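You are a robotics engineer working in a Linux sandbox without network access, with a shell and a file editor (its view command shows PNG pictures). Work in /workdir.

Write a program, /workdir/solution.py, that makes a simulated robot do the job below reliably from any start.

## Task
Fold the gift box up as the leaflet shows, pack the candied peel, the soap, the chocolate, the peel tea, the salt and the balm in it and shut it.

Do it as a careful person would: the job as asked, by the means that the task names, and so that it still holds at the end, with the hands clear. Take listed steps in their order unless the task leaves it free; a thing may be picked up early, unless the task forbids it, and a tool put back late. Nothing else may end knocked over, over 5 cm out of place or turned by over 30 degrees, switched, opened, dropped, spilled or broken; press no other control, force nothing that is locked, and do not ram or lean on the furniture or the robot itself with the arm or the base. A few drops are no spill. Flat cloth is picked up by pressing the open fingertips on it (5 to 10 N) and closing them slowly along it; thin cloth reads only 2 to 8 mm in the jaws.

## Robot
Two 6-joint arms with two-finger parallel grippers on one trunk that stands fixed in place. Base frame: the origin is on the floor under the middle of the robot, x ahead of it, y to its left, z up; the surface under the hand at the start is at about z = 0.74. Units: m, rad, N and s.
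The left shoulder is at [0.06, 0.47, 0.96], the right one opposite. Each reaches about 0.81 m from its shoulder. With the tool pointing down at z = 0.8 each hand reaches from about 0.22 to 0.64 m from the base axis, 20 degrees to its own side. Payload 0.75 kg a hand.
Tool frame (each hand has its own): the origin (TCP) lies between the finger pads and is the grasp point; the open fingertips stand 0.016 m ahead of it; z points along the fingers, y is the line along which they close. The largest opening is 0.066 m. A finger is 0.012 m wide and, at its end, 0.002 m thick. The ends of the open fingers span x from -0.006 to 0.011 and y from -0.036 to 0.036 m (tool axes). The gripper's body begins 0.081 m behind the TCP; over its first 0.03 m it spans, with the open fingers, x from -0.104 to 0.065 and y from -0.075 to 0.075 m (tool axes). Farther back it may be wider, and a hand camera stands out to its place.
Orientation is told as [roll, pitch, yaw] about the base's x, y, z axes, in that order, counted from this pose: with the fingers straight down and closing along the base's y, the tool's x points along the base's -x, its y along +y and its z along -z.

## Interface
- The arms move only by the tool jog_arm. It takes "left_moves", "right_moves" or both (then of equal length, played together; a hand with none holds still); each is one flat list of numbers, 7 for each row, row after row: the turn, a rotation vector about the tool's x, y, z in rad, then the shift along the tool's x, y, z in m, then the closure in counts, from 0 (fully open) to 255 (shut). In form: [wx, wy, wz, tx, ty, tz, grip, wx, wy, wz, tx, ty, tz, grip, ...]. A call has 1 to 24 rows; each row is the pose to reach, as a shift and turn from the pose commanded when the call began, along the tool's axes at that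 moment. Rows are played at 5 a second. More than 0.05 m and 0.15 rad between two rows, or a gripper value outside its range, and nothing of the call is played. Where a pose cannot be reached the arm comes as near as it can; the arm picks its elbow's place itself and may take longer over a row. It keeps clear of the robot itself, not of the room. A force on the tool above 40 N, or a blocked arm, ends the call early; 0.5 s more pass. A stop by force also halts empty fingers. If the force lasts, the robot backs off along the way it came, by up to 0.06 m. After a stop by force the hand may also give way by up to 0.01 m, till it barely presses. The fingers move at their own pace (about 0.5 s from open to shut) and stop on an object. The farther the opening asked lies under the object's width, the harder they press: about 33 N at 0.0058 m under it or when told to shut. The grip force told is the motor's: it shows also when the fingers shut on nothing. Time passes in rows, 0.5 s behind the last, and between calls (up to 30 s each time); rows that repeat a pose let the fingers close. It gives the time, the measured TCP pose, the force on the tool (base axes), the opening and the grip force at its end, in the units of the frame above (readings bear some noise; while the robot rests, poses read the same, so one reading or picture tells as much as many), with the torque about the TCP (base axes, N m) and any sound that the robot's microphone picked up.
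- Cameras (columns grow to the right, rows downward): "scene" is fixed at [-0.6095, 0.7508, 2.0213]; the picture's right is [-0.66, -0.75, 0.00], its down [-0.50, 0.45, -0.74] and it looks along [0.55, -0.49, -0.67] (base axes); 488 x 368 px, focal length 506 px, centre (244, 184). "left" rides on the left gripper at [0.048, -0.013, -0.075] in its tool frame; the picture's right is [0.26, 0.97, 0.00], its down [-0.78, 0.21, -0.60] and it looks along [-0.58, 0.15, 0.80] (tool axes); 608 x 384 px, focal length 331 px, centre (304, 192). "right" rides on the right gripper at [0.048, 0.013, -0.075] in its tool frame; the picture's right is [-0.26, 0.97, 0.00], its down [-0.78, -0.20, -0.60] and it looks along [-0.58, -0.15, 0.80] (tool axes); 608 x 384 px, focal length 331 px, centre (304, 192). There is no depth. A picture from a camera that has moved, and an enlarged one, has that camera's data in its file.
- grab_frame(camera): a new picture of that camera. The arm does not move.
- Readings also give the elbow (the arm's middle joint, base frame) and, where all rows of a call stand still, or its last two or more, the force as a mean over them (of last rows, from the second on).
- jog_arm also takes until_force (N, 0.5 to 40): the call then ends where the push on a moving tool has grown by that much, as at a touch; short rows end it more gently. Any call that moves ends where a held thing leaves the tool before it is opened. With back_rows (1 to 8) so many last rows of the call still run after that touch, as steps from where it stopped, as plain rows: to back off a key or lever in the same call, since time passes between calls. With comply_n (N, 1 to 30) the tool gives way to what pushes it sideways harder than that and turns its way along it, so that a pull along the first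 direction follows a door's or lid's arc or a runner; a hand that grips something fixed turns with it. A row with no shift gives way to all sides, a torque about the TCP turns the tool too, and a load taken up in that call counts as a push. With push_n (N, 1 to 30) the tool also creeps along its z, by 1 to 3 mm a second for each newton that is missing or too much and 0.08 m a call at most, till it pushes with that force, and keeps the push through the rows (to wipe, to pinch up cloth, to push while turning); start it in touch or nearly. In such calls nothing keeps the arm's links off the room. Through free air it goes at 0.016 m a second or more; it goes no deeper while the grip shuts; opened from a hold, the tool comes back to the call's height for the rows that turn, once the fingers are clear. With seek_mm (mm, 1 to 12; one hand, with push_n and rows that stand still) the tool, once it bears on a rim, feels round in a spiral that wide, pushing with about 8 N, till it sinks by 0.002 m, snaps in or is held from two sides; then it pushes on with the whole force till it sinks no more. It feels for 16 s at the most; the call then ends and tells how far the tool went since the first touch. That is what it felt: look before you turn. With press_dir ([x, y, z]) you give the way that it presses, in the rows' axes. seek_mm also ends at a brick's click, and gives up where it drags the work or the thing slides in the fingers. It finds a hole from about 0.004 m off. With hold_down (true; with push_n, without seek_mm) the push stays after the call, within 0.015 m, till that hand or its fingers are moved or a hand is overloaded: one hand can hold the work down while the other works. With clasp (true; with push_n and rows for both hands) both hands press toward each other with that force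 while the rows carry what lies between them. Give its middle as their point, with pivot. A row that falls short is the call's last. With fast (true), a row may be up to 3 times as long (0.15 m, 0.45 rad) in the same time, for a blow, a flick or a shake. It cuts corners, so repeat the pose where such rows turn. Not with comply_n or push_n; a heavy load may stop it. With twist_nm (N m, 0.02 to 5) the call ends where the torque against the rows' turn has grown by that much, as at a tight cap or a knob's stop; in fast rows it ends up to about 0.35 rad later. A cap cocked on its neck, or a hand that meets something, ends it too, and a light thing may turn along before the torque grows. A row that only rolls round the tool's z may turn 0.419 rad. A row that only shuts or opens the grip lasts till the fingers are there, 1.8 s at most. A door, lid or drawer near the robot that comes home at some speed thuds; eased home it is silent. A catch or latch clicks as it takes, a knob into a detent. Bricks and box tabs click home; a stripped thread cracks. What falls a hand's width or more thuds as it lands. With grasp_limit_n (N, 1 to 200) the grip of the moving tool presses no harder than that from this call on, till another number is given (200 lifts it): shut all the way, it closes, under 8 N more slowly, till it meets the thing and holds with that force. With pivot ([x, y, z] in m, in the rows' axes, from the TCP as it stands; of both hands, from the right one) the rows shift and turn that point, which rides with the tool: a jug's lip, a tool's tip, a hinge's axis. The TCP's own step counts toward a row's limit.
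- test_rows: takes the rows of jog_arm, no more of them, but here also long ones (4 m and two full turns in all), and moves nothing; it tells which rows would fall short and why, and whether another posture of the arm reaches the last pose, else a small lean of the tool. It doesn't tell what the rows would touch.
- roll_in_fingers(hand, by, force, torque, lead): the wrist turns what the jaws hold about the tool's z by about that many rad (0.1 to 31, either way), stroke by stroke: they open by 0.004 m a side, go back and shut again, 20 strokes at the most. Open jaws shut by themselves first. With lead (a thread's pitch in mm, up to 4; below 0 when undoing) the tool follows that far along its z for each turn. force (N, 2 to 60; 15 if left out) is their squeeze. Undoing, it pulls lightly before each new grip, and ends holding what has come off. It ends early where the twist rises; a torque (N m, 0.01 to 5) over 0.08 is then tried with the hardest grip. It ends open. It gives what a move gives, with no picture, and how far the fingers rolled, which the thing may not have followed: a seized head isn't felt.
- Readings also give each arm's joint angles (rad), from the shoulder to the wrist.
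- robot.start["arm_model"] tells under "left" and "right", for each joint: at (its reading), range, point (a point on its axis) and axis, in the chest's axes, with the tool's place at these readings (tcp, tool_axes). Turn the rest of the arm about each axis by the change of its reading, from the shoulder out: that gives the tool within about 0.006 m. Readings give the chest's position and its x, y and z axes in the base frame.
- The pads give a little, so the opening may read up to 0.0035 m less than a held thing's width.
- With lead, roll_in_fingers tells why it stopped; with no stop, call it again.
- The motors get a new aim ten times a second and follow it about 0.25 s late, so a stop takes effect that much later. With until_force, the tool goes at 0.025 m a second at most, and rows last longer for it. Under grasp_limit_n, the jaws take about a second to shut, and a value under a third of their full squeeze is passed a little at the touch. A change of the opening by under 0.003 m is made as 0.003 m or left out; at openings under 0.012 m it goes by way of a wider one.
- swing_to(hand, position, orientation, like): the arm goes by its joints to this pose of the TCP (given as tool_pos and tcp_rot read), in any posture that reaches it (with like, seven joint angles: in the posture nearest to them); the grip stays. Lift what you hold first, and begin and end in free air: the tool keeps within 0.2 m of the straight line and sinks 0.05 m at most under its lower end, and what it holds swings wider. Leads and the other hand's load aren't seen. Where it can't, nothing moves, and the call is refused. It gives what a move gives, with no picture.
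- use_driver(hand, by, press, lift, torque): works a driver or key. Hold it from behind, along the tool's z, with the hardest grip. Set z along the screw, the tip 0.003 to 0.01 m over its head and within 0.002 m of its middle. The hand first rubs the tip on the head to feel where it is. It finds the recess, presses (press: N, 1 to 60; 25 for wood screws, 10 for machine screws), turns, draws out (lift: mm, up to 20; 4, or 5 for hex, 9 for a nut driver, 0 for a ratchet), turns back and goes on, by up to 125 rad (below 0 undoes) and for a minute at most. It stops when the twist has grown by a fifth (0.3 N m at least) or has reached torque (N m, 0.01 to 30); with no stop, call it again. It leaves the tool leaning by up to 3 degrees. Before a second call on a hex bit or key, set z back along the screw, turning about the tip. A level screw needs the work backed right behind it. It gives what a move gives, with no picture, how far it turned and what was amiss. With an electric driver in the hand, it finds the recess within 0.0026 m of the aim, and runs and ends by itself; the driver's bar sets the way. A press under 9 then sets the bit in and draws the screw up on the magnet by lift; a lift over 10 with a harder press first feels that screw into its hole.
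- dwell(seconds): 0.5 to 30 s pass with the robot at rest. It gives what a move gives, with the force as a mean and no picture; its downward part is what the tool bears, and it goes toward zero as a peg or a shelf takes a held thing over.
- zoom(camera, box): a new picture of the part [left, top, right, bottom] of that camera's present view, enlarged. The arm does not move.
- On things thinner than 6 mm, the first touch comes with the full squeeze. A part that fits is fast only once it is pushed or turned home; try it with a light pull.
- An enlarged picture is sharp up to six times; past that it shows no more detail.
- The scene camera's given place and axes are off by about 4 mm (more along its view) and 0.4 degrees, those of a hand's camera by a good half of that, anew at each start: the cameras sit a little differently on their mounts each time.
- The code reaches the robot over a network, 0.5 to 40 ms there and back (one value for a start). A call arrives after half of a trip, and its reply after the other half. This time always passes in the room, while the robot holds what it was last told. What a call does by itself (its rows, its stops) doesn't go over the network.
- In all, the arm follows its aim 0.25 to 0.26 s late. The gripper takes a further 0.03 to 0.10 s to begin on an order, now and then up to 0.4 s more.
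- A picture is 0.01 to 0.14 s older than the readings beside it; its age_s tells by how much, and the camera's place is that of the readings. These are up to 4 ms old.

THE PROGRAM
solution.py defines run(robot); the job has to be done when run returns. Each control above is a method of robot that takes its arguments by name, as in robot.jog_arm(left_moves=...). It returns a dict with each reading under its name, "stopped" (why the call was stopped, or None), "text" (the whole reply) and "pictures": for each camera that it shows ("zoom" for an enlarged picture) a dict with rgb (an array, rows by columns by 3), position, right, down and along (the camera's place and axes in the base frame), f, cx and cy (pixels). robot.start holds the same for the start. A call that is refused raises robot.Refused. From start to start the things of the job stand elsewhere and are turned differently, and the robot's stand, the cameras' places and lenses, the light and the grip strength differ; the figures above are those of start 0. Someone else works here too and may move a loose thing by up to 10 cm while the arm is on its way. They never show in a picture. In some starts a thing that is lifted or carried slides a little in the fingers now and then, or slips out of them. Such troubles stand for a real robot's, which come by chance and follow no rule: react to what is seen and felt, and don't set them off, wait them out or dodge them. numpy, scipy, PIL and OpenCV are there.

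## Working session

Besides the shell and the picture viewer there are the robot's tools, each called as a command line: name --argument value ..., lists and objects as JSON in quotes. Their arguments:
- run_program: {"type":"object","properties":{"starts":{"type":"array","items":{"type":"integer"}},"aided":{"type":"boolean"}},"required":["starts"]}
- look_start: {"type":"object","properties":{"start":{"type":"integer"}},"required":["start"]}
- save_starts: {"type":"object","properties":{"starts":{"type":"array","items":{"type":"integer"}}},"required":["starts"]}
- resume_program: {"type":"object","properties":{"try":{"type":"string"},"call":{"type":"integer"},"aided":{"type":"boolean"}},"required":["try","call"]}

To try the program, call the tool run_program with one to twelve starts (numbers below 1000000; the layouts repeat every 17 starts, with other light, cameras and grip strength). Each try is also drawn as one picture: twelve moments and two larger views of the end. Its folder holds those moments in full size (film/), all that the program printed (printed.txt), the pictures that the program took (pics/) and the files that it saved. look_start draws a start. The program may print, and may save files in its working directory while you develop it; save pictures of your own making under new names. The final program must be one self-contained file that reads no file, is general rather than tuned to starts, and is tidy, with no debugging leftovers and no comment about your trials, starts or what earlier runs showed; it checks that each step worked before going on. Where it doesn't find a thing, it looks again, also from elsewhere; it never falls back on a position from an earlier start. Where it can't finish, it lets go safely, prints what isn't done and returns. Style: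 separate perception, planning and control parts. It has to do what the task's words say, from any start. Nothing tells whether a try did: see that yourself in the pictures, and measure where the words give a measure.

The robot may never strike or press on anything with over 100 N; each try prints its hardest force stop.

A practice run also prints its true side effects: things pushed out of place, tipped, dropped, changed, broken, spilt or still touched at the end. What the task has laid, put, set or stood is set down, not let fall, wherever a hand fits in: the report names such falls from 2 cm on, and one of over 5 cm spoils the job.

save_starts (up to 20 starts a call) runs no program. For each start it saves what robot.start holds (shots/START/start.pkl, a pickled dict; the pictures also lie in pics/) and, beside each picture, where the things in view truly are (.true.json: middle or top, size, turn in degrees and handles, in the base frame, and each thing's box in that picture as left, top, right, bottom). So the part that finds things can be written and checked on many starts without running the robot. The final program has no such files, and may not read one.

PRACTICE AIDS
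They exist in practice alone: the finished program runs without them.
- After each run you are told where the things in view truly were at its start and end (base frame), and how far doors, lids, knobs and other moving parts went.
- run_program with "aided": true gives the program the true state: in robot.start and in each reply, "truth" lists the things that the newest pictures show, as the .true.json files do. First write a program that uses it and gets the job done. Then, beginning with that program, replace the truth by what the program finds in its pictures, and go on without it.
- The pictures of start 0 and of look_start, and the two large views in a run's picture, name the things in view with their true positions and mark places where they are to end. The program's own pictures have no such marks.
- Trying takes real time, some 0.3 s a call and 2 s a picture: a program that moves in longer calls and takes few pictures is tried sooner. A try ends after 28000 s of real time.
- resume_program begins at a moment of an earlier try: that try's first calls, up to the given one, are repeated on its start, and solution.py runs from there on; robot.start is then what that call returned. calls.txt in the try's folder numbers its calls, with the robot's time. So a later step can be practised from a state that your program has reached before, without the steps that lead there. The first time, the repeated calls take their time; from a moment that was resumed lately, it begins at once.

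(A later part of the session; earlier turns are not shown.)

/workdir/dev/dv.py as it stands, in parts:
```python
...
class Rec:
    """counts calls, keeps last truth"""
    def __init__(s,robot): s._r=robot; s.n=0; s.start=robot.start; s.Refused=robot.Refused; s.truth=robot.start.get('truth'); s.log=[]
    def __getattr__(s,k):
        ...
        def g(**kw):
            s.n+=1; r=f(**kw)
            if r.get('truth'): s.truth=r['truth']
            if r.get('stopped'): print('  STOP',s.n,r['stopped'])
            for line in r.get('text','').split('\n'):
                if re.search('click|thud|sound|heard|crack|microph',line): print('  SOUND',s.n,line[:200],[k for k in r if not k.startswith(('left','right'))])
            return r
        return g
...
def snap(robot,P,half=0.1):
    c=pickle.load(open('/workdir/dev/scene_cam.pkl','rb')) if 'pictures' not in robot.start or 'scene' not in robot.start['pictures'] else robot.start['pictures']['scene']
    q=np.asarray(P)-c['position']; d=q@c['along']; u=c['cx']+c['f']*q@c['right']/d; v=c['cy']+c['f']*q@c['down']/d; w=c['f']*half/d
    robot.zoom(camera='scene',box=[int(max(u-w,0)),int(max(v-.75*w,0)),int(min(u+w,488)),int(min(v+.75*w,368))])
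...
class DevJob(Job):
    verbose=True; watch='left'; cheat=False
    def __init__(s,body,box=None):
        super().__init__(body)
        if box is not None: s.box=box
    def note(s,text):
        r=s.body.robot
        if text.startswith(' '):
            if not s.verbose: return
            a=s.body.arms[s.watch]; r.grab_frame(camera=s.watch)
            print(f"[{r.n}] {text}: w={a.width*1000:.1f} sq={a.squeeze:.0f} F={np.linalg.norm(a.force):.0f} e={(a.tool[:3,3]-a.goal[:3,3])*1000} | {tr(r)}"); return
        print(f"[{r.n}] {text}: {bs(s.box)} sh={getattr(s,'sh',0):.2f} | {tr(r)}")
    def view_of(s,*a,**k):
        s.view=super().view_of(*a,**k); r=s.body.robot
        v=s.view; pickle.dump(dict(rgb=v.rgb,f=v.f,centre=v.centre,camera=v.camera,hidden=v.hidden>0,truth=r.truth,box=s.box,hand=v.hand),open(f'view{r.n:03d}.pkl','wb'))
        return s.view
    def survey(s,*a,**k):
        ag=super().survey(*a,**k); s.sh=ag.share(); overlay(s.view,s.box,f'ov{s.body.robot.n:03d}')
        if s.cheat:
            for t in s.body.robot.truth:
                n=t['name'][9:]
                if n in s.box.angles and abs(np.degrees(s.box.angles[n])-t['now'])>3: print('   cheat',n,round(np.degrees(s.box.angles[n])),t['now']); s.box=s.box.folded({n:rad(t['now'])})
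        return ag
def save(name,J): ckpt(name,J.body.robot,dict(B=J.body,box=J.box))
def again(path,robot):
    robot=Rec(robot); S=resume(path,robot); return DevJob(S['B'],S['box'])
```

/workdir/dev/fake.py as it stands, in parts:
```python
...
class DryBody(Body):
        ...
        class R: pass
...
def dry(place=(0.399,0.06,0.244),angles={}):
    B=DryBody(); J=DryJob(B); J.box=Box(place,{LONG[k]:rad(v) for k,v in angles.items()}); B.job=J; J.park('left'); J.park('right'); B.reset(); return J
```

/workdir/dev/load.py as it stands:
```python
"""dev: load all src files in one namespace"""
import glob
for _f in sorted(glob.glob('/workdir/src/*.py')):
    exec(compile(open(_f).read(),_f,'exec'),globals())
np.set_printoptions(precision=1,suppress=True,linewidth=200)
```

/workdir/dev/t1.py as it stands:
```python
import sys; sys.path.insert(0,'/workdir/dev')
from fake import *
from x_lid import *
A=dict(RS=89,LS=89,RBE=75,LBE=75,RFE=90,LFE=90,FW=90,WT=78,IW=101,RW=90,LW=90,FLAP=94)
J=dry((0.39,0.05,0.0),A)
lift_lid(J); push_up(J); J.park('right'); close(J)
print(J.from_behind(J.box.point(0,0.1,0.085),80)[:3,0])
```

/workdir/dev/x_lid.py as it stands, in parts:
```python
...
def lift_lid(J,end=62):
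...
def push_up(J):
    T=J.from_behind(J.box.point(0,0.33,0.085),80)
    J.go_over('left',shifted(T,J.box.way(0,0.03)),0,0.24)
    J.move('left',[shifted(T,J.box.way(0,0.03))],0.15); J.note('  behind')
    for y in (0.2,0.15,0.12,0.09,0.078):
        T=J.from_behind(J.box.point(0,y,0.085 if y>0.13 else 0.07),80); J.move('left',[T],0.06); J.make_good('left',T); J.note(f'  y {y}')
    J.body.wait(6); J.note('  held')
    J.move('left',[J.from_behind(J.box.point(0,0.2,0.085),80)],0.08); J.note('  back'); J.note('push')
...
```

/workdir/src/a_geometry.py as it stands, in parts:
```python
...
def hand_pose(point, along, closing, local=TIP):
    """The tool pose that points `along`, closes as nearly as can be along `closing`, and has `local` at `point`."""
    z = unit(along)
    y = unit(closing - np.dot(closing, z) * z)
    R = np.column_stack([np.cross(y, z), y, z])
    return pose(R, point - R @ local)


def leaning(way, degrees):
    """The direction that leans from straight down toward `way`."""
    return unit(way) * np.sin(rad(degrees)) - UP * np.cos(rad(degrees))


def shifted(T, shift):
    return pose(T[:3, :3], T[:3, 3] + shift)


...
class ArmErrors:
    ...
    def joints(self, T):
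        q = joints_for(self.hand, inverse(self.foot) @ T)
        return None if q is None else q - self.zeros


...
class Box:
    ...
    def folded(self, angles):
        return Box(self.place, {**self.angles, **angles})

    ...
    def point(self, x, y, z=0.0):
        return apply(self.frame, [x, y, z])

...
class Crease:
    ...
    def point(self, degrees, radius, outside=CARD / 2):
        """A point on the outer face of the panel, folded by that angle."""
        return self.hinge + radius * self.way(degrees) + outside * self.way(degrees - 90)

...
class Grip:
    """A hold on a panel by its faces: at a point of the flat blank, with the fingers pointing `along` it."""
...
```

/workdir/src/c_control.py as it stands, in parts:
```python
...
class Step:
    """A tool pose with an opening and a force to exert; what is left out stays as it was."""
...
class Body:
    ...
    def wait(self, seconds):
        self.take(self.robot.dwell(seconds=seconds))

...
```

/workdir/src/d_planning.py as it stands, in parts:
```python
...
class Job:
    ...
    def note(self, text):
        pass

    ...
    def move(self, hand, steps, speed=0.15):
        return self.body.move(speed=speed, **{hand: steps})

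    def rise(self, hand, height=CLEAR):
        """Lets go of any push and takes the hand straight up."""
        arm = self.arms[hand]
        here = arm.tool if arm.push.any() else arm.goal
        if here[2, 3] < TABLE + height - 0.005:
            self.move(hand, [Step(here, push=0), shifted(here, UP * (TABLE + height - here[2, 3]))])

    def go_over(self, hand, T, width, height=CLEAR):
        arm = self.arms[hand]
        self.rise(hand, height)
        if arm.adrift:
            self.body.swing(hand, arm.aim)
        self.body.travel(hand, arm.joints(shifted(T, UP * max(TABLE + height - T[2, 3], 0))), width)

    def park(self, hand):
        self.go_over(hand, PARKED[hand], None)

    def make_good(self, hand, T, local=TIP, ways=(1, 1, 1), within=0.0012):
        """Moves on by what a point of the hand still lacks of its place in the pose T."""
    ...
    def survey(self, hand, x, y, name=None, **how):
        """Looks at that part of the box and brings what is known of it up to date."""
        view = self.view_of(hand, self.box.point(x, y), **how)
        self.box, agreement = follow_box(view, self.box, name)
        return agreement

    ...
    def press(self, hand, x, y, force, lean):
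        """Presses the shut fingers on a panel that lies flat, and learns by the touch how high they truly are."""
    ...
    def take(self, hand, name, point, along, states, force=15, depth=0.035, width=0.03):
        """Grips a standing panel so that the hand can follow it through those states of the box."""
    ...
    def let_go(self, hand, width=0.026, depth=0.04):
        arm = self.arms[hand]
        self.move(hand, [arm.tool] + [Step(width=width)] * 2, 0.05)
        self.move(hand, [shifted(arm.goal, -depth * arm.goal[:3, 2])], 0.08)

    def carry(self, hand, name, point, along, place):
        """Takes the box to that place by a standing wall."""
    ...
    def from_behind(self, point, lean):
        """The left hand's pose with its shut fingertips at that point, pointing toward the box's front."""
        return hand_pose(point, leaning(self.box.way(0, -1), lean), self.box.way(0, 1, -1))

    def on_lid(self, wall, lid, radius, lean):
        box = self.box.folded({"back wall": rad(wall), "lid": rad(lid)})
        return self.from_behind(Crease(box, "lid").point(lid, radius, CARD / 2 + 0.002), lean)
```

```bash
cd /workdir && cat > dev/t3.py <<'EOF'
import sys; sys.path.insert(0,'/workdir/dev')
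from fake import *
A=dict(RS=89,LS=89,RBE=75,LBE=75,RFE=90,LFE=90,FW=90,WT=78,IW=101,RW=90,LW=90,FLAP=94)
for pl in ((0.413,0.059,0.13),(0.39,0.05,0),(0.37,0.02,0)):
  J=dry(pl,A); R=J.arms['right']
  for Y in (0,-0.02):
    for lean in (35,45,55):
      print(pl,Y,lean,[None if (q:=R.errors.joints(Grip('right side',(0.13,Y,0),(-1,np.tan(rad(lean))),s).on(J.box))) is None else np.round(q,2) for s in (1,-1)])
EOF
python3 dev/t3.py
```

```text
(0.413, 0.059, 0.13) 0 35 [None, None]
(0.413, 0.059, 0.13) 0 45 [None, None]
(0.413, 0.059, 0.13) 0 55 [array([ 0.7,  1.4,  0.4,  1. ,  1. , -1.4]), array([0.7, 1.4, 0.4, 1. , 1. , 1.7])]
(0.413, 0.059, 0.13) -0.02 35 [None, None]
(0.413, 0.059, 0.13) -0.02 45 [array([ 0.7,  1.4,  0.3,  0.8,  1.1, -1.2]), array([0.7, 1.3, 0.4, 0.8, 1.1, 1.8])]
(0.413, 0.059, 0.13) -0.02 55 [array([ 0.6,  1.3,  0.6,  1. ,  1. , -1.5]), array([0.6, 1.3, 0.6, 1. , 1. , 1.6])]
(0.39, 0.05, 0) 0 35 [array([ 0.8,  1.1,  0.7,  0.6,  0.9, -1.1]), array([0.7, 1.1, 0.8, 0.6, 0.9, 2. ])]
(0.39, 0.05, 0) 0 45 [array([ 0.7,  1.1,  0.9,  0.9,  0.8, -1.4]), array([0.7, 1.1, 0.9, 0.9, 0.8, 1.8])]
(0.39, 0.05, 0) 0 55 [array([ 0.7,  1.1,  1. ,  1.2,  0.8, -1.7]), array([0.7, 1.1, 1.1, 1.2, 0.8, 1.4])]
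(0.39, 0.05, 0) -0.02 35 [array([ 0.7,  1.1,  0.8,  0.6,  0.9, -1.1]), array([0.7, 1.1, 0.9, 0.6, 0.9, 2. ])]
(0.39, 0.05, 0) -0.02 45 [array([ 0.7,  1. ,  1. ,  0.9,  0.8, -1.4]), array([0.7, 1. , 1.1, 0.9, 0.8, 1.7])]
(0.39, 0.05, 0) -0.02 55 [array([ 0.7,  1. ,  1.1,  1.2,  0.8, -1.8]), array([0.6, 1. , 1.1, 1.3, 0.8, 1.3])]
(0.37, 0.02, 0) 0 35 [array([ 0.7,  1. ,  1. ,  0.6,  0.8, -1.2]), array([0.7, 1. , 1.1, 0.7, 0.8, 1.9])]
(0.37, 0.02, 0) 0 45 [array([ 0.7,  0.9,  1.2,  1. ,  0.7, -1.5]), array([0.7, 0.9, 1.2, 1. , 0.7, 1.6])]
(0.37, 0.02, 0) 0 55 [array([ 0.7,  0.9,  1.3,  1.3,  0.7, -1.9]), array([0.7, 1. , 1.3, 1.4, 0.7, 1.2])]
(0.37, 0.02, 0) -0.02 35 [array([ 0.7,  0.9,  1.1,  0.7,  0.8, -1.3]), array([0.7, 0.9, 1.2, 0.7, 0.8, 1.8])]
(0.37, 0.02, 0) -0.02 45 [array([ 0.7,  0.9,  1.3,  1. ,  0.7, -1.6]), array([0.7, 0.9, 1.3, 1. , 0.7, 1.5])]
(0.37, 0.02, 0) -0.02 55 [array([ 0.6,  0.9,  1.4,  1.4,  0.8, -2. ]), array([0.6, 0.9, 1.4, 1.4, 0.8, 1.1])]
```

```bash
cd /workdir && sed -i "s/^J=dry.*/J=dry((0.37,0.02,0.0),A)/" dev/t1.py; python3 dev/t1.py; cat > solution.py <<'EOF'
import sys; sys.path.insert(0,'/workdir/dev')
from x_lid import *
def run(robot):
    J=again('050_start11/flap',robot); J.watch='left'; J.cheat=True
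    L,R=J.arms['left'],J.arms['right']; B=J.body
    J.box=J.box.folded({'wall top':rad(78),'inner wall':rad(101),'front wall':rad(89.6)})
    J.carry('left','left side',(-0.13,0.03,0),(1,0),vec(0.37,0.02,0)); J.survey('left',0,0.1); J.note('carried'); J.park('left')
    save('carried',J)
    lift_lid(J); push_up(J); snap(B.robot,J.box.point(0,0.08,0.05),0.22); save('bw',J)
EOF
```

```text
lift                   hands=79 table=46 stand=20 leaf=95 box=8 bend=0.99 q1=0.94 q5=2.14 q4=0.38 q3=1.32 rows 133
push                   hands=219 table=14 stand=61 leaf=154 box=1 bend=1.56 q1=0.78 q5=1.31 q4=0.95 q3=1.96 rows 227
close                  hands=336 table=32 stand=123 leaf=95 box=1 bend=0.98 q1=0.94 q5=1.54 q4=0.55 q3=1.88 rows 281
[-1.  0. -0.]
```

resume_program --try "050_start11" --call 971 --aided true

```text
start 11: the program ran to its end; ended at 1580 s after 108 calls; force stops 2, the hardest at 40 N; side effects: gift box right side is still touched; picture: runs/053_start11/film.png
truly, at the start (base frame, m): gift box middle [0.399, 0.06, 0.741], turned 14.0 degrees; candied peel middle [0.353, -0.23, 0.749], turned -71.0 degrees; gift box inside top [0.398, 0.061, 0.743], turned 14.0 degrees; soap middle [0.479, -0.242, 0.749], turned -123.0 degrees; chocolate middle [0.572, -0.156, 0.748], turned -77.0 degrees; peel tea middle [0.299, -0.372, 0.749], turned -97.0 degrees; salt middle [0.419, -0.365, 0.749], turned -114.0 degrees; balm middle [0.607, -0.331, 0.748], turned -76.0 degrees; gift box left side middle [0.278, 0.029, 0.741], turned to 0.0 degrees (shut 90.0, open 0.0); gift box left front ear middle [0.305, -0.075, 0.741], turned to -0.0 degrees (shut 90.0, open 0.0); gift box left back ear middle [0.252, 0.133, 0.741], turned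 to 0.0 degrees (shut 90.0, open 0.0); gift box front wall middle [0.426, -0.046, 0.741], turned to -0.0 degrees (shut 90.0, open 0.0); gift box wall top middle [0.433, -0.076, 0.741], turned to -0.0 degrees (shut 90.0, open 0.0); gift box back wall middle [0.372, 0.166, 0.741], turned to -0.0 degrees (shut 90.0, open 0.0); gift box inner wall middle [0.441, -0.106, 0.741], turned to -0.0 degrees (shut 90.0, open 0.0); gift box left lid wing middle [0.236, 0.242, 0.741], turned to 0.0 degrees (shut 90.0, open 0.0)
truly, at the end (base frame, m): gift box middle [0.382, 0.002, 0.742], turned -2.0 degrees; candied peel middle [0.353, -0.23, 0.749], turned -71.0 degrees; gift box inside top [0.382, 0.004, 0.743], turned -2.0 degrees; soap middle [0.479, -0.242, 0.749], turned -123.0 degrees; salt middle [0.419, -0.365, 0.749], turned -114.0 degrees; balm middle [0.607, -0.331, 0.748], turned -76.0 degrees; gift box right side middle [0.478, 0.0, 0.769], turned to 91.4 degrees (shut 90.0, open 0.0); gift box lid flap middle [0.39, 0.288, 0.78], turned to 93.8 degrees (shut 90.0, open 0.0); gift box lid middle [0.388, 0.215, 0.75], turned to 3.8 degrees (shut 90.0, open 0.0); gift box left lid wing middle [0.294, 0.219, 0.772], turned to 85.8 degrees (shut 90.0, open 0.0); gift box right back ear middle [0.451, 0.084, 0.768], turned to 79.8 degrees (shut 90.0, open 0.0); gift box inner wall middle [0.38, -0.072, 0.771], turned to 102.5 degrees (shut 90.0, open 0.0); gift box front wall middle [0.38, -0.079, 0.769], turned to 89.7 degrees (shut 90.0, open 0.0); gift box wall top middle [0.38, -0.076, 0.797], turned to 76.5 degrees (shut 90.0, open 0.0); gift box right lid wing middle [0.48, 0.214, 0.772], turned to 90.1 degrees (shut 90.0, open 0.0); gift box back wall middle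 [0.385, 0.112, 0.742], turned to 1.6 degrees (shut 90.0, open 0.0)
truly, parts that move: gift box left side turns from 90 (shut) to 0 (open) degrees: 0 at the start, 0 to 88.7 on the way, 88.7 at the end; gift box left front ear turns from 90 (shut) to 0 (open) degrees: -0 at the start, -0 to 89.9 on the way, 89.9 at the end; gift box left back ear turns from 90 (shut) to 0 (open) degrees: 0 at the start, 0 to 84.1 on the way, 80 at the end; gift box front wall turns from 90 (shut) to 0 (open) degrees: -0 at the start, -0 to 89.7 on the way, 89.7 at the end; gift box wall top turns from 90 (shut) to 0 (open) degrees: -0 at the start, -0 to 78.1 on the way, 76.5 at the end; gift box back wall turns from 90 (shut) to 0 (open) degrees: -0 at the start, -0.1 to 38.1 on the way, 1.6 at the end; gift box inner wall turns from 90 (shut) to 0 (open) degrees: -0 at the start, -0 to 102.5 on the way, 102.5 at the end; gift box left lid wing turns from 90 (shut) to 0 (open) degrees: 0 at the start, 0 to 90.4 on the way, 85.8 at the end
008, 0.75] y4 t5 RS=89.8 RBE=85.6 LBE=83.4 FW=89.7 WT=76.6 BW=35.4 LID=31.4 LW=86.4
[1033]   lifted: w=2.1 sq=24 F=15 e=[-5.2  2.4 -0.3] | box [0.369, 0.009, 0.75] y3 t5 RS=90 RBE=86.2 LBE=84.1 FW=89.7 WT=76.6 BW=38.1 LID=28.6 LW=85.7
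[1037]   let go: w=26.0 sq=0 F=5 e=[ 0.8 -0.9  2. ] | box [0.368, 0.017, 0.744] y0 t2 RS=91.1 RBE=84.5 LBE=80 FW=89.7 WT=76.6 IW=102.5 LID=13.4 LW=85.8
[1037] lift: (368.1,20.1,-0.3) RS=90 LS=89 RBE=76 LBE=74 RFE=90 LFE=90 FW=92 WT=77 IW=101 BW=29 RW=92 LW=89 FLAP=94 sh=0.98 | box [0.368, 0.017, 0.744] y0 t2 RS=91.1 RBE=84.5 LBE=80 FW=89.7 WT=76.6 IW=102.5 LID=13.4 LW=85.8
[1041]   behind: w=0.0 sq=19 F=7 e=[-1.4 -0.   2.2] | box [0.368, 0.018, 0.743] y0 t1 RS=90.8 RBE=83.4 LBE=80 FW=89.7 WT=76.6 BW=13 LID=13.4 FLAP=93.6
[1047]   y 0.2: w=0.0 sq=19 F=5 e=[ 0.6  1.5 -0.1] | box [0.377, 0.009, 0.741] y1 t0 RS=90.1 RBE=80 RFE=89.6 IW=102.5 LID=11.1 RW=90.2 LW=85.8 FLAP=111
[1053]   y 0.15: w=0.0 sq=19 F=21 e=[21.5 26.  -2. ] | box [0.39, -0.01, 0.741] y4 t0 RS=90.7 RBE=80 RFE=89.6 IW=102.5 LID=11 RW=90.2 LW=85.8 FLAP=107
[1059]   y 0.12: w=0.0 sq=19 F=29 e=[30.2 38.3 -9. ] | box [0.403, -0.03, 0.741] y6 t0 RS=91.4 RBE=79.9 RFE=89.6 IW=102.5 LID=4.7 RW=90.2 LW=85.8 FLAP=119.4
  STOP 1063 stopped in row 2 (left hand): the arm was blocked; the commanded pose is now the measured one
[1066]   y 0.09: w=0.0 sq=18 F=15 e=[10.5 15.9 -3.8] | box [0.409, -0.033, 0.741] y3 t0 RS=91.4 RBE=79.9 RFE=89.6 IW=102.5 LID=2.1 RW=90.2 LW=85.8 FLAP=103.4
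  STOP 1067 stopped in row 4 (left hand): the force on the tool passed its limit at 40 N (the readings are from after the stop); the commanded pose is now the measured one
  STOP 1072 stopped in row 2 (left hand): the force on the tool passed its limit at 40 N (the readings are from after the stop); the commanded pose is now the measured one
[1074]   y 0.078: w=0.0 sq=19 F=6 e=[ 4.1  5.2 -0.7] | box [0.41, -0.032, 0.741] y2 t0 RS=91.4 RBE=79.8 RFE=89.6 RW=90.1 LW=85.8 FLAP=109.7
[1076]   held: w=0.0 sq=19 F=8 e=[ 4.2  5.3 -0.7] | box [0.41, -0.032, 0.741] y2 t0 RS=91.4 RBE=79.8 RFE=89.6 RW=90.1 LW=85.8 FLAP=109.7
[1078]   back: w=0.0 sq=19 F=8 e=[-2.  -0.1 -1.5] | box [0.382, 0.002, 0.742] y-2 t0 RS=91.4 RBE=79.8 FW=89.7 WT=76.5 IW=102.5 LID=3.8 LW=85.8 FLAP=93.8
[1078] push: (368.1,20.1,-0.3) RS=90 LS=89 RBE=76 LBE=74 RFE=90 LFE=90 FW=92 WT=77 IW=101 BW=29 RW=92 LW=89 FLAP=94 sh=0.98 | box [0.382, 0.002, 0.742] y-2 t0 RS=91.4 RBE=79.8 FW=89.7 WT=76.5 IW=102.5 LID=3.8 LW=85.8 FLAP=93.8
CKPT bw 1079
```

```bash
cd /workdir && cut -c1-220 runs/053_start11/printed.txt | head -14
```

```text
[978]   gripped: w=2.1 sq=15 F=6 e=[-2.1  1.2 -0.4] | box [0.412, 0.061, 0.742] y7 t0 LS=88.7 RBE=75.1 LBE=75.6 FW=89.6 WT=78.1 IW=101 LW=89.8
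[985] carried: (368.1,20.1,-0.3) RS=90 LS=89 RBE=76 LBE=74 RFE=90 LFE=90 FW=92 WT=77 IW=101 RW=92 LW=89 FLAP=94 sh=0.98 | box [0.369, 0.023, 0.742] y0 t0 LS=88.7 RBE=75.1 LBE=75.6 RW=90.3 LW=89.8 FLAP=93.7
CKPT carried 986
[997]   gripped: w=65.9 sq=0 F=7 e=[0.1 0.  2.4] | box [0.365, 0.023, 0.742] y0 t0 RS=88.8 LS=88.7 RBE=75.1 LBE=75.6 FW=89.6 WT=78.1 FLAP=93.6
[1004]   gripped: w=2.1 sq=24 F=6 e=[-0.9 -1.2 -1.4] | box [0.366, 0.022, 0.741] y0 t0 RS=89.4 RBE=75.1 LBE=75.6 FW=89.6 WT=78.1 IW=101 LW=90.4
[1010]   lifting 9: w=2.1 sq=24 F=5 e=[-1.3  0.2 -0.3] | box [0.366, 0.022, 0.743] y-1 t1 RS=90.7 RBE=75.1 LBE=75.6 FW=89.6 WT=78.1 IW=101 LID=3 LW=89.1
[1017]   lifting 27: w=2.1 sq=24 F=15 e=[-6.   4.7 -3.9] | box [0.366, 0.02, 0.747] y0 t3 RS=89 RBE=76.5 LBE=75.6 FW=89.6 WT=78.1 IW=101 LID=12.9 LW=87.9
[1024]   lifting 44: w=2.1 sq=24 F=18 e=[-9.5  4.9 -2.7] | box [0.367, 0.013, 0.753] y2 t7 RS=88.7 RBE=78.2 LBE=77 FW=89.6 WT=78.1 BW=18 LID=27.8 LW=85.5
[1031]   lifting 62: w=2.3 sq=25 F=12 e=[-5.4  3.4 -1.4] | box [0.368, 0.008, 0.75] y4 t5 RS=89.8 RBE=85.6 LBE=83.4 FW=89.7 WT=76.6 BW=35.4 LID=31.4 LW=86.4
[1033]   lifted: w=2.1 sq=24 F=15 e=[-5.2  2.4 -0.3] | box [0.369, 0.009, 0.75] y3 t5 RS=90 RBE=86.2 LBE=84.1 FW=89.7 WT=76.6 BW=38.1 LID=28.6 LW=85.7
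[1037]   let go: w=26.0 sq=0 F=5 e=[ 0.8 -0.9  2. ] | box [0.368, 0.017, 0.744] y0 t2 RS=91.1 RBE=84.5 LBE=80 FW=89.7 WT=76.6 IW=102.5 LID=13.4 LW=85.8
[1037] lift: (368.1,20.1,-0.3) RS=90 LS=89 RBE=76 LBE=74 RFE=90 LFE=90 FW=92 WT=77 IW=101 BW=29 RW=92 LW=89 FLAP=94 sh=0.98 | box [0.368, 0.017, 0.744] y0 t2 RS=91.1 RBE=84.5 LBE=80 FW=89.7 WT=76.6 IW=102.5 LID=13.4 LW=8
[1041]   behind: w=0.0 sq=19 F=7 e=[-1.4 -0.   2.2] | box [0.368, 0.018, 0.743] y0 t1 RS=90.8 RBE=83.4 LBE=80 FW=89.7 WT=76.6 BW=13 LID=13.4 FLAP=93.6
[1047]   y 0.2: w=0.0 sq=19 F=5 e=[ 0.6  1.5 -0.1] | box [0.377, 0.009, 0.741] y1 t0 RS=90.1 RBE=80 RFE=89.6 IW=102.5 LID=11.1 RW=90.2 LW=85.8 FLAP=111
```

```bash
cd /workdir
cat > dev/x_lid.py <<'EOF'
from dv import *
def lift_lid(J):
    J.press('right',0.0,-0.005,18,20)
    st=lambda *d:[J.box.folded({'back wall':rad(a*0.3),'lid':rad(a*0.7)}) for a in np.linspace(*d,6)]
    there=st(0,46)
    g=J.take('left','lid flap',(0.0,0.315,0),(0,-1),there,15)
    J.move('left',[g.on(b) for b in there],0.08); J.make_good('left',g.on(there[-1]),within=0.003); J.body.wait(5); J.note('  lifted')
    back=st(46,18); J.move('left',[g.on(b) for b in back],0.08); J.box=back[-1]
    J.let_go('left'); J.note('  let go'); J.note('lift')
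def tip(J,y,z,lean): return J.from_behind(J.box.point(0,y,z),lean)
def push_up(J):
    T=tip(J,0.315,0.012,45)
    J.go_over('left',T,0,0.14)
    J.move('left',[T,tip(J,0.272,0.012,45),tip(J,0.258,0.06,70)],0.08); J.note('  scooped')
    J.move('left',[tip(J,0.215,0.07,75),tip(J,0.165,0.06,72)],0.06); J.make_good('left',tip(J,0.165,0.06,72),within=0.003); J.note('  under')
    for w,l in ((30,36),(45,33),(60,32),(72,32)):
        T=J.on_lid(w,l,0.048,72); J.move('left',[T],0.05); J.make_good('left',T,within=0.003); J.note(f'  wall {w} {l}'); snap(J.body.robot,J.box.point(0,0.08,0.05),0.22) if hasattr(J.body.robot,'zoom') else 0; J.note('   all')
    J.body.wait(6); J.note('  held')
    J.move('left',[J.on_lid(55,25,0.048,72),J.on_lid(35,15,0.055,72)],0.08); J.note('  back'); J.note('push')
    J.box=J.box.folded({'back wall':rad(38),'lid':rad(18)})
def backstop(J):
    T=hand_pose(J.box.point(0,-0.068,0.056),leaning(J.box.way(0,1),50),J.box.way(0,1))
    J.rise('right'); J.go_over('right',T,0,0.14); J.move('right',[shifted(T,0.012*UP)]); J.make_good('right',shifted(T,0.012*UP))
    J.move('right',[T,Step(push=-6*UP),Step(push=-12*UP)],0.03)
def close(J):
    for w,l,r,lean in ((55,25,0.048,72),(75,32,0.048,72),(90,38,0.05,70)):
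        T=J.on_lid(w,l,r,lean); J.move('left',[T],0.05); J.make_good('left',T,within=0.003); J.note(f'  close {w} {l}'); snap(J.body.robot,J.box.point(0,0.02,0.05),0.18) if hasattr(J.body.robot,'zoom') else 0; J.note('   all')
def shut(J):
    R=J.arms['right']; J.move('right',[Step(R.tool,push=0),shifted(R.tool,J.box.way(0,-0.04,0.02))])
    for w,l,r,lean in ((90,50,0.06,60),(90,62,0.07,52),(90,70,0.075,48),(90,76,0.075,45),(90,83,0.075,42),(90,90,0.075,38)):
        T=J.on_lid(w,l,r,lean); J.move('left',[T],0.05); J.make_good('left',T,within=0.003); snap(J.body.robot,J.box.point(0,0.0,0.05),0.16) if hasattr(J.body.robot,'zoom') else 0; J.note(f'  close {w} {l}')
    J.move('left',[Step(push=-10*UP)]*5); J.note('  pressed'); J.note('close')
EOF
sed -i 's/^lift_lid.*/lift_lid(J); push_up(J); backstop(J); close(J); shut(J)/' dev/t1.py; python3 dev/t1.py
python3 - <<'EOF'
s=open('/workdir/dev/dv.py').read()
s=s.replace("            if r.get('truth'): s.truth=r['truth']\n","""            if r.get('truth'):
                new={t['name']:t for t in r['truth']}
                if s.keep and s.truth: new={**{t['name']:t for t in s.truth},**new}
                s.truth=list(new.values())
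""").replace("    def __init__(s,robot): s._r=robot;","    keep=False\n    def __init__(s,robot): s._r=robot;")
s=s.replace("a=s.body.arms[s.watch]; r.grab_frame(camera=s.watch)","a=s.body.arms[s.watch]; r.grab_frame(camera=s.watch)\n            if s.both: r.keep=True; r.grab_frame(camera=OTHER[s.watch]); r.grab_frame(camera='scene'); r.keep=False")
s=s.replace("verbose=True; watch='left'; cheat=False","verbose=True; watch='left'; cheat=False; both=False")
open('/workdir/dev/dv.py','w').write(s)
s=open('/workdir/dev/x_lid.py').read()
s=s.replace("; snap(J.body.robot,J.box.point(0,0.08,0.05),0.22) if hasattr(J.body.robot,'zoom') else 0; J.note('   all')","").replace("; snap(J.body.robot,J.box.point(0,0.02,0.05),0.18) if hasattr(J.body.robot,'zoom') else 0; J.note('   all')","")
open('/workdir/dev/x_lid.py','w').write(s)
EOF
cat > solution.py <<'EOF'
import sys; sys.path.insert(0,'/workdir/dev')
from x_lid import *
def run(robot):
    J=again('053_start11/carried',robot); J.watch='left'; J.cheat=True; J.both=True
    L,R=J.arms['left'],J.arms['right']; B=J.body
    lift_lid(J); push_up(J); snap(B.robot,J.box.point(0,0.08,0.05),0.22); save('bw',J)
EOF
```

```text
lift                   hands=46 table=68 stand=117 leaf=162 box=14 bend=1.05 q1=0.86 q5=0.96 q4=0.73 q3=0.51 rows 103
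push                   hands=60 table=20 stand=114 leaf=156 box=1 bend=1.56 q1=0.68 q5=1.29 q4=0.82 q3=1.84 rows 188
close                  hands=235 table=36 stand=116 leaf=161 box=1 bend=1.02 q1=0.86 q5=1.22 q4=0.55 q3=1.88 rows 240
[-1.  0. -0.]
```

resume_program --try "053_start11" --call 986 --aided true

```text
start 11: the program ran to its end; ended at 1542 s after 71 calls; force stops 0; side effects: gift box is still touched; gift box lid is still touched; picture: runs/054_start11/film.png
truly, at the start (base frame, m): gift box middle [0.399, 0.06, 0.741], turned 14.0 degrees; candied peel middle [0.353, -0.23, 0.749], turned -71.0 degrees; gift box inside top [0.398, 0.061, 0.743], turned 14.0 degrees; soap middle [0.479, -0.242, 0.749], turned -123.0 degrees; chocolate middle [0.572, -0.156, 0.748], turned -77.0 degrees; peel tea middle [0.299, -0.372, 0.749], turned -97.0 degrees; salt middle [0.419, -0.365, 0.749], turned -114.0 degrees; balm middle [0.607, -0.331, 0.748], turned -76.0 degrees; gift box left side middle [0.278, 0.029, 0.741], turned to 0.0 degrees (shut 90.0, open 0.0); gift box left front ear middle [0.305, -0.075, 0.741], turned to -0.0 degrees (shut 90.0, open 0.0); gift box left back ear middle [0.252, 0.133, 0.741], turned to 0.0 degrees (shut 90.0, open 0.0); gift box front wall middle [0.426, -0.046, 0.741], turned to -0.0 degrees (shut 90.0, open 0.0); gift box wall top middle [0.433, -0.076, 0.741], turned to -0.0 degrees (shut 90.0, open 0.0); gift box back wall middle [0.372, 0.166, 0.741], turned to -0.0 degrees (shut 90.0, open 0.0); gift box inner wall middle [0.441, -0.106, 0.741], turned to -0.0 degrees (shut 90.0, open 0.0); gift box left lid wing middle [0.236, 0.242, 0.741], turned to 0.0 degrees (shut 90.0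, open 0.0)
truly, at the end (base frame, m): gift box middle [0.37, 0.023, 0.741], turned 0.0 degrees; candied peel middle [0.353, -0.23, 0.749], turned -71.0 degrees; gift box inside top [0.37, 0.025, 0.743], turned 0.0 degrees; soap middle [0.479, -0.242, 0.749], turned -123.0 degrees; chocolate middle [0.572, -0.156, 0.748], turned -77.0 degrees; peel tea middle [0.299, -0.372, 0.749], turned -97.0 degrees; salt middle [0.419, -0.365, 0.749], turned -114.0 degrees; balm middle [0.607, -0.331, 0.748], turned -76.0 degrees; gift box lid middle [0.371, 0.191, 0.825], turned to 50.2 degrees (shut 90.0, open 0.0); gift box inner wall middle [0.369, -0.051, 0.771], turned to 101.0 degrees (shut 90.0, open 0.0); gift box front wall middle [0.369, -0.058, 0.769], turned to 89.6 degrees (shut 90.0, open 0.0); gift box wall top middle [0.369, -0.055, 0.797], turned to 78.1 degrees (shut 90.0, open 0.0); gift box lid flap middle [0.371, 0.201, 0.903], turned to 92.3 degrees (shut 90.0, open 0.0); gift box right side middle [0.467, 0.023, 0.769], turned to 88.5 degrees (shut 90.0, open 0.0); gift box left front ear middle [0.301, -0.054, 0.77], turned to 89.9 degrees (shut 90.0, open 0.0); gift box right lid wing middle [0.463, 0.172, 0.837], turned to 90.3 degrees (shut 90.0, open 0.0)
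truly, parts that move: gift box left side turns from 90 (shut) to 0 (open) degrees: 0 at the start, 0 to 88.7 on the way, 88.5 at the end; gift box left front ear turns from 90 (shut) to 0 (open) degrees: -0 at the start, -0 to 89.9 on the way, 89.9 at the end; gift box left back ear turns from 90 (shut) to 0 (open) degrees: 0 at the start, 0 to 75.6 on the way, 75.6 at the end; gift box front wall turns from 90 (shut) to 0 (open) degrees: -0 at the start, -0 to 89.6 on the way, 89.6 at the end; gift box wall top turns from 90 (shut) to 0 (open) degrees: -0 at the start, -0 to 78.1 on the way, 78.1 at the end; gift box back wall turns from 90 (shut) to 0 (open) degrees: -0 at the start, -0.1 to 35.2 on the way, 14.8 at the end; gift box inner wall turns from 90 (shut) to 0 (open) degrees: -0 at the start, -0 to 101 on the way, 101 at the end; gift box left lid wing turns from 90 (shut) to 0 (open) degrees: 0 at the start, 0 to 108.2 on the way, 108.2 at the end
[998]   gripped: w=2.1 sq=15 F=6 e=[-1.   1.1 -1.5] | box [0.369, 0.023, 0.741] y0 t0 RS=88.7 LS=88.7 RBE=75.1 FW=89.6 WT=78.1 IW=101 RW=90.3 FLAP=93.9
[1003]   lifted: w=2.1 sq=15 F=12 e=[-0.4  2.   0.3] | box [0.369, 0.023, 0.741] y0 t0 RS=88.6 LS=88.7 FW=89.6 WT=78.1 IW=101 LID=31.6 RW=90.3 FLAP=94.7
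[1009]   let go: w=26.2 sq=0 F=5 e=[ 0.5 -1.2  1.3] | box [0.369, 0.024, 0.741] y0 t0 RS=88.6 LS=88.7 RBE=75.2 LBE=75.6 FW=89.6 WT=78.1 IW=101 FLAP=92.3
[1009] lift: (368.1,20.1,-0.3) RS=90 LS=89 RBE=76 LBE=74 RFE=90 LFE=90 FW=92 WT=77 IW=101 BW=5 LID=13 RW=92 LW=89 FLAP=94 sh=0.00 | box [0.369, 0.024, 0.741] y0 t0 RS=88.6 LS=88.7 RBE=75.2 LBE=75.6 FW=89.6 WT=78.1 IW=101 FLAP=92.3
[1015]   scooped: w=0.4 sq=0 F=6 e=[0.5 0.8 0.1] | box [0.37, 0.023, 0.741] y0 t0 RS=88.6 LS=88.7 FW=89.6 WT=78.1 IW=101 LID=21.5 RW=90.3 FLAP=92.3
[1021]   under: w=0.2 sq=0 F=11 e=[6.5 6.3 0. ] | box [0.37, 0.023, 0.741] y0 t0 RS=88.5 FW=89.6 WT=78.1 IW=101 BW=15.3 LID=44.4 RW=90.3 FLAP=92.3
[1027]   wall 30 36: w=0.4 sq=0 F=8 e=[4.6 4.7 0.8] | box [0.37, 0.023, 0.741] y0 t0 RS=88.4 FW=89.6 WT=78.1 IW=101 BW=15.7 LID=59 RW=90.3 FLAP=92.3
[1032]   wall 45 33: w=0.4 sq=0 F=4 e=[3.  3.2 2.4] | box [0.37, 0.023, 0.741] y0 t0 RS=88.4 FW=89.6 WT=78.1 IW=101 BW=15.7 LID=75.4 RW=90.3 FLAP=92.3
[1040]   wall 60 32: w=0.6 sq=0 F=9 e=[11.   9.8  1.8] | box [0.37, 0.023, 0.741] y0 t0 RS=88.5 FW=89.6 WT=78.1 IW=101 BW=19 LID=87.8 RW=90.3 FLAP=92.3
[1048]   wall 72 32: w=0.0 sq=0 F=7 e=[8.1 3.5 5.1] | box [0.37, 0.023, 0.741] y0 t0 RS=88.5 FW=89.6 WT=78.1 IW=101 BW=34.4 LID=88.7 LW=107.8 FLAP=92.3
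[1052]   held: w=0.0 sq=0 F=5 e=[8.1 3.6 4.7] | box [0.37, 0.023, 0.741] y0 t0 RS=88.5 FW=89.6 WT=78.1 IW=101 BW=33.9 LID=89.3 LW=108.2 FLAP=92.3
[1056]   back: w=0.6 sq=0 F=3 e=[ 0.5 -0.   0.6] | box [0.37, 0.023, 0.741] y0 t0 RS=88.5 LS=88.5 FW=89.6 WT=78.1 IW=101 BW=14.8 LID=50.2 RW=90.3 FLAP=92.3
[1056] push: (368.1,20.1,-0.3) RS=90 LS=89 RBE=76 LBE=74 RFE=90 LFE=90 FW=92 WT=77 IW=101 BW=5 LID=13 RW=92 LW=89 FLAP=94 sh=0.00 | box [0.37, 0.023, 0.741] y0 t0 RS=88.5 LS=88.5 FW=89.6 WT=78.1 IW=101 BW=14.8 LID=50.2 RW=90.3 FLAP=92.3
CKPT bw 1057
```

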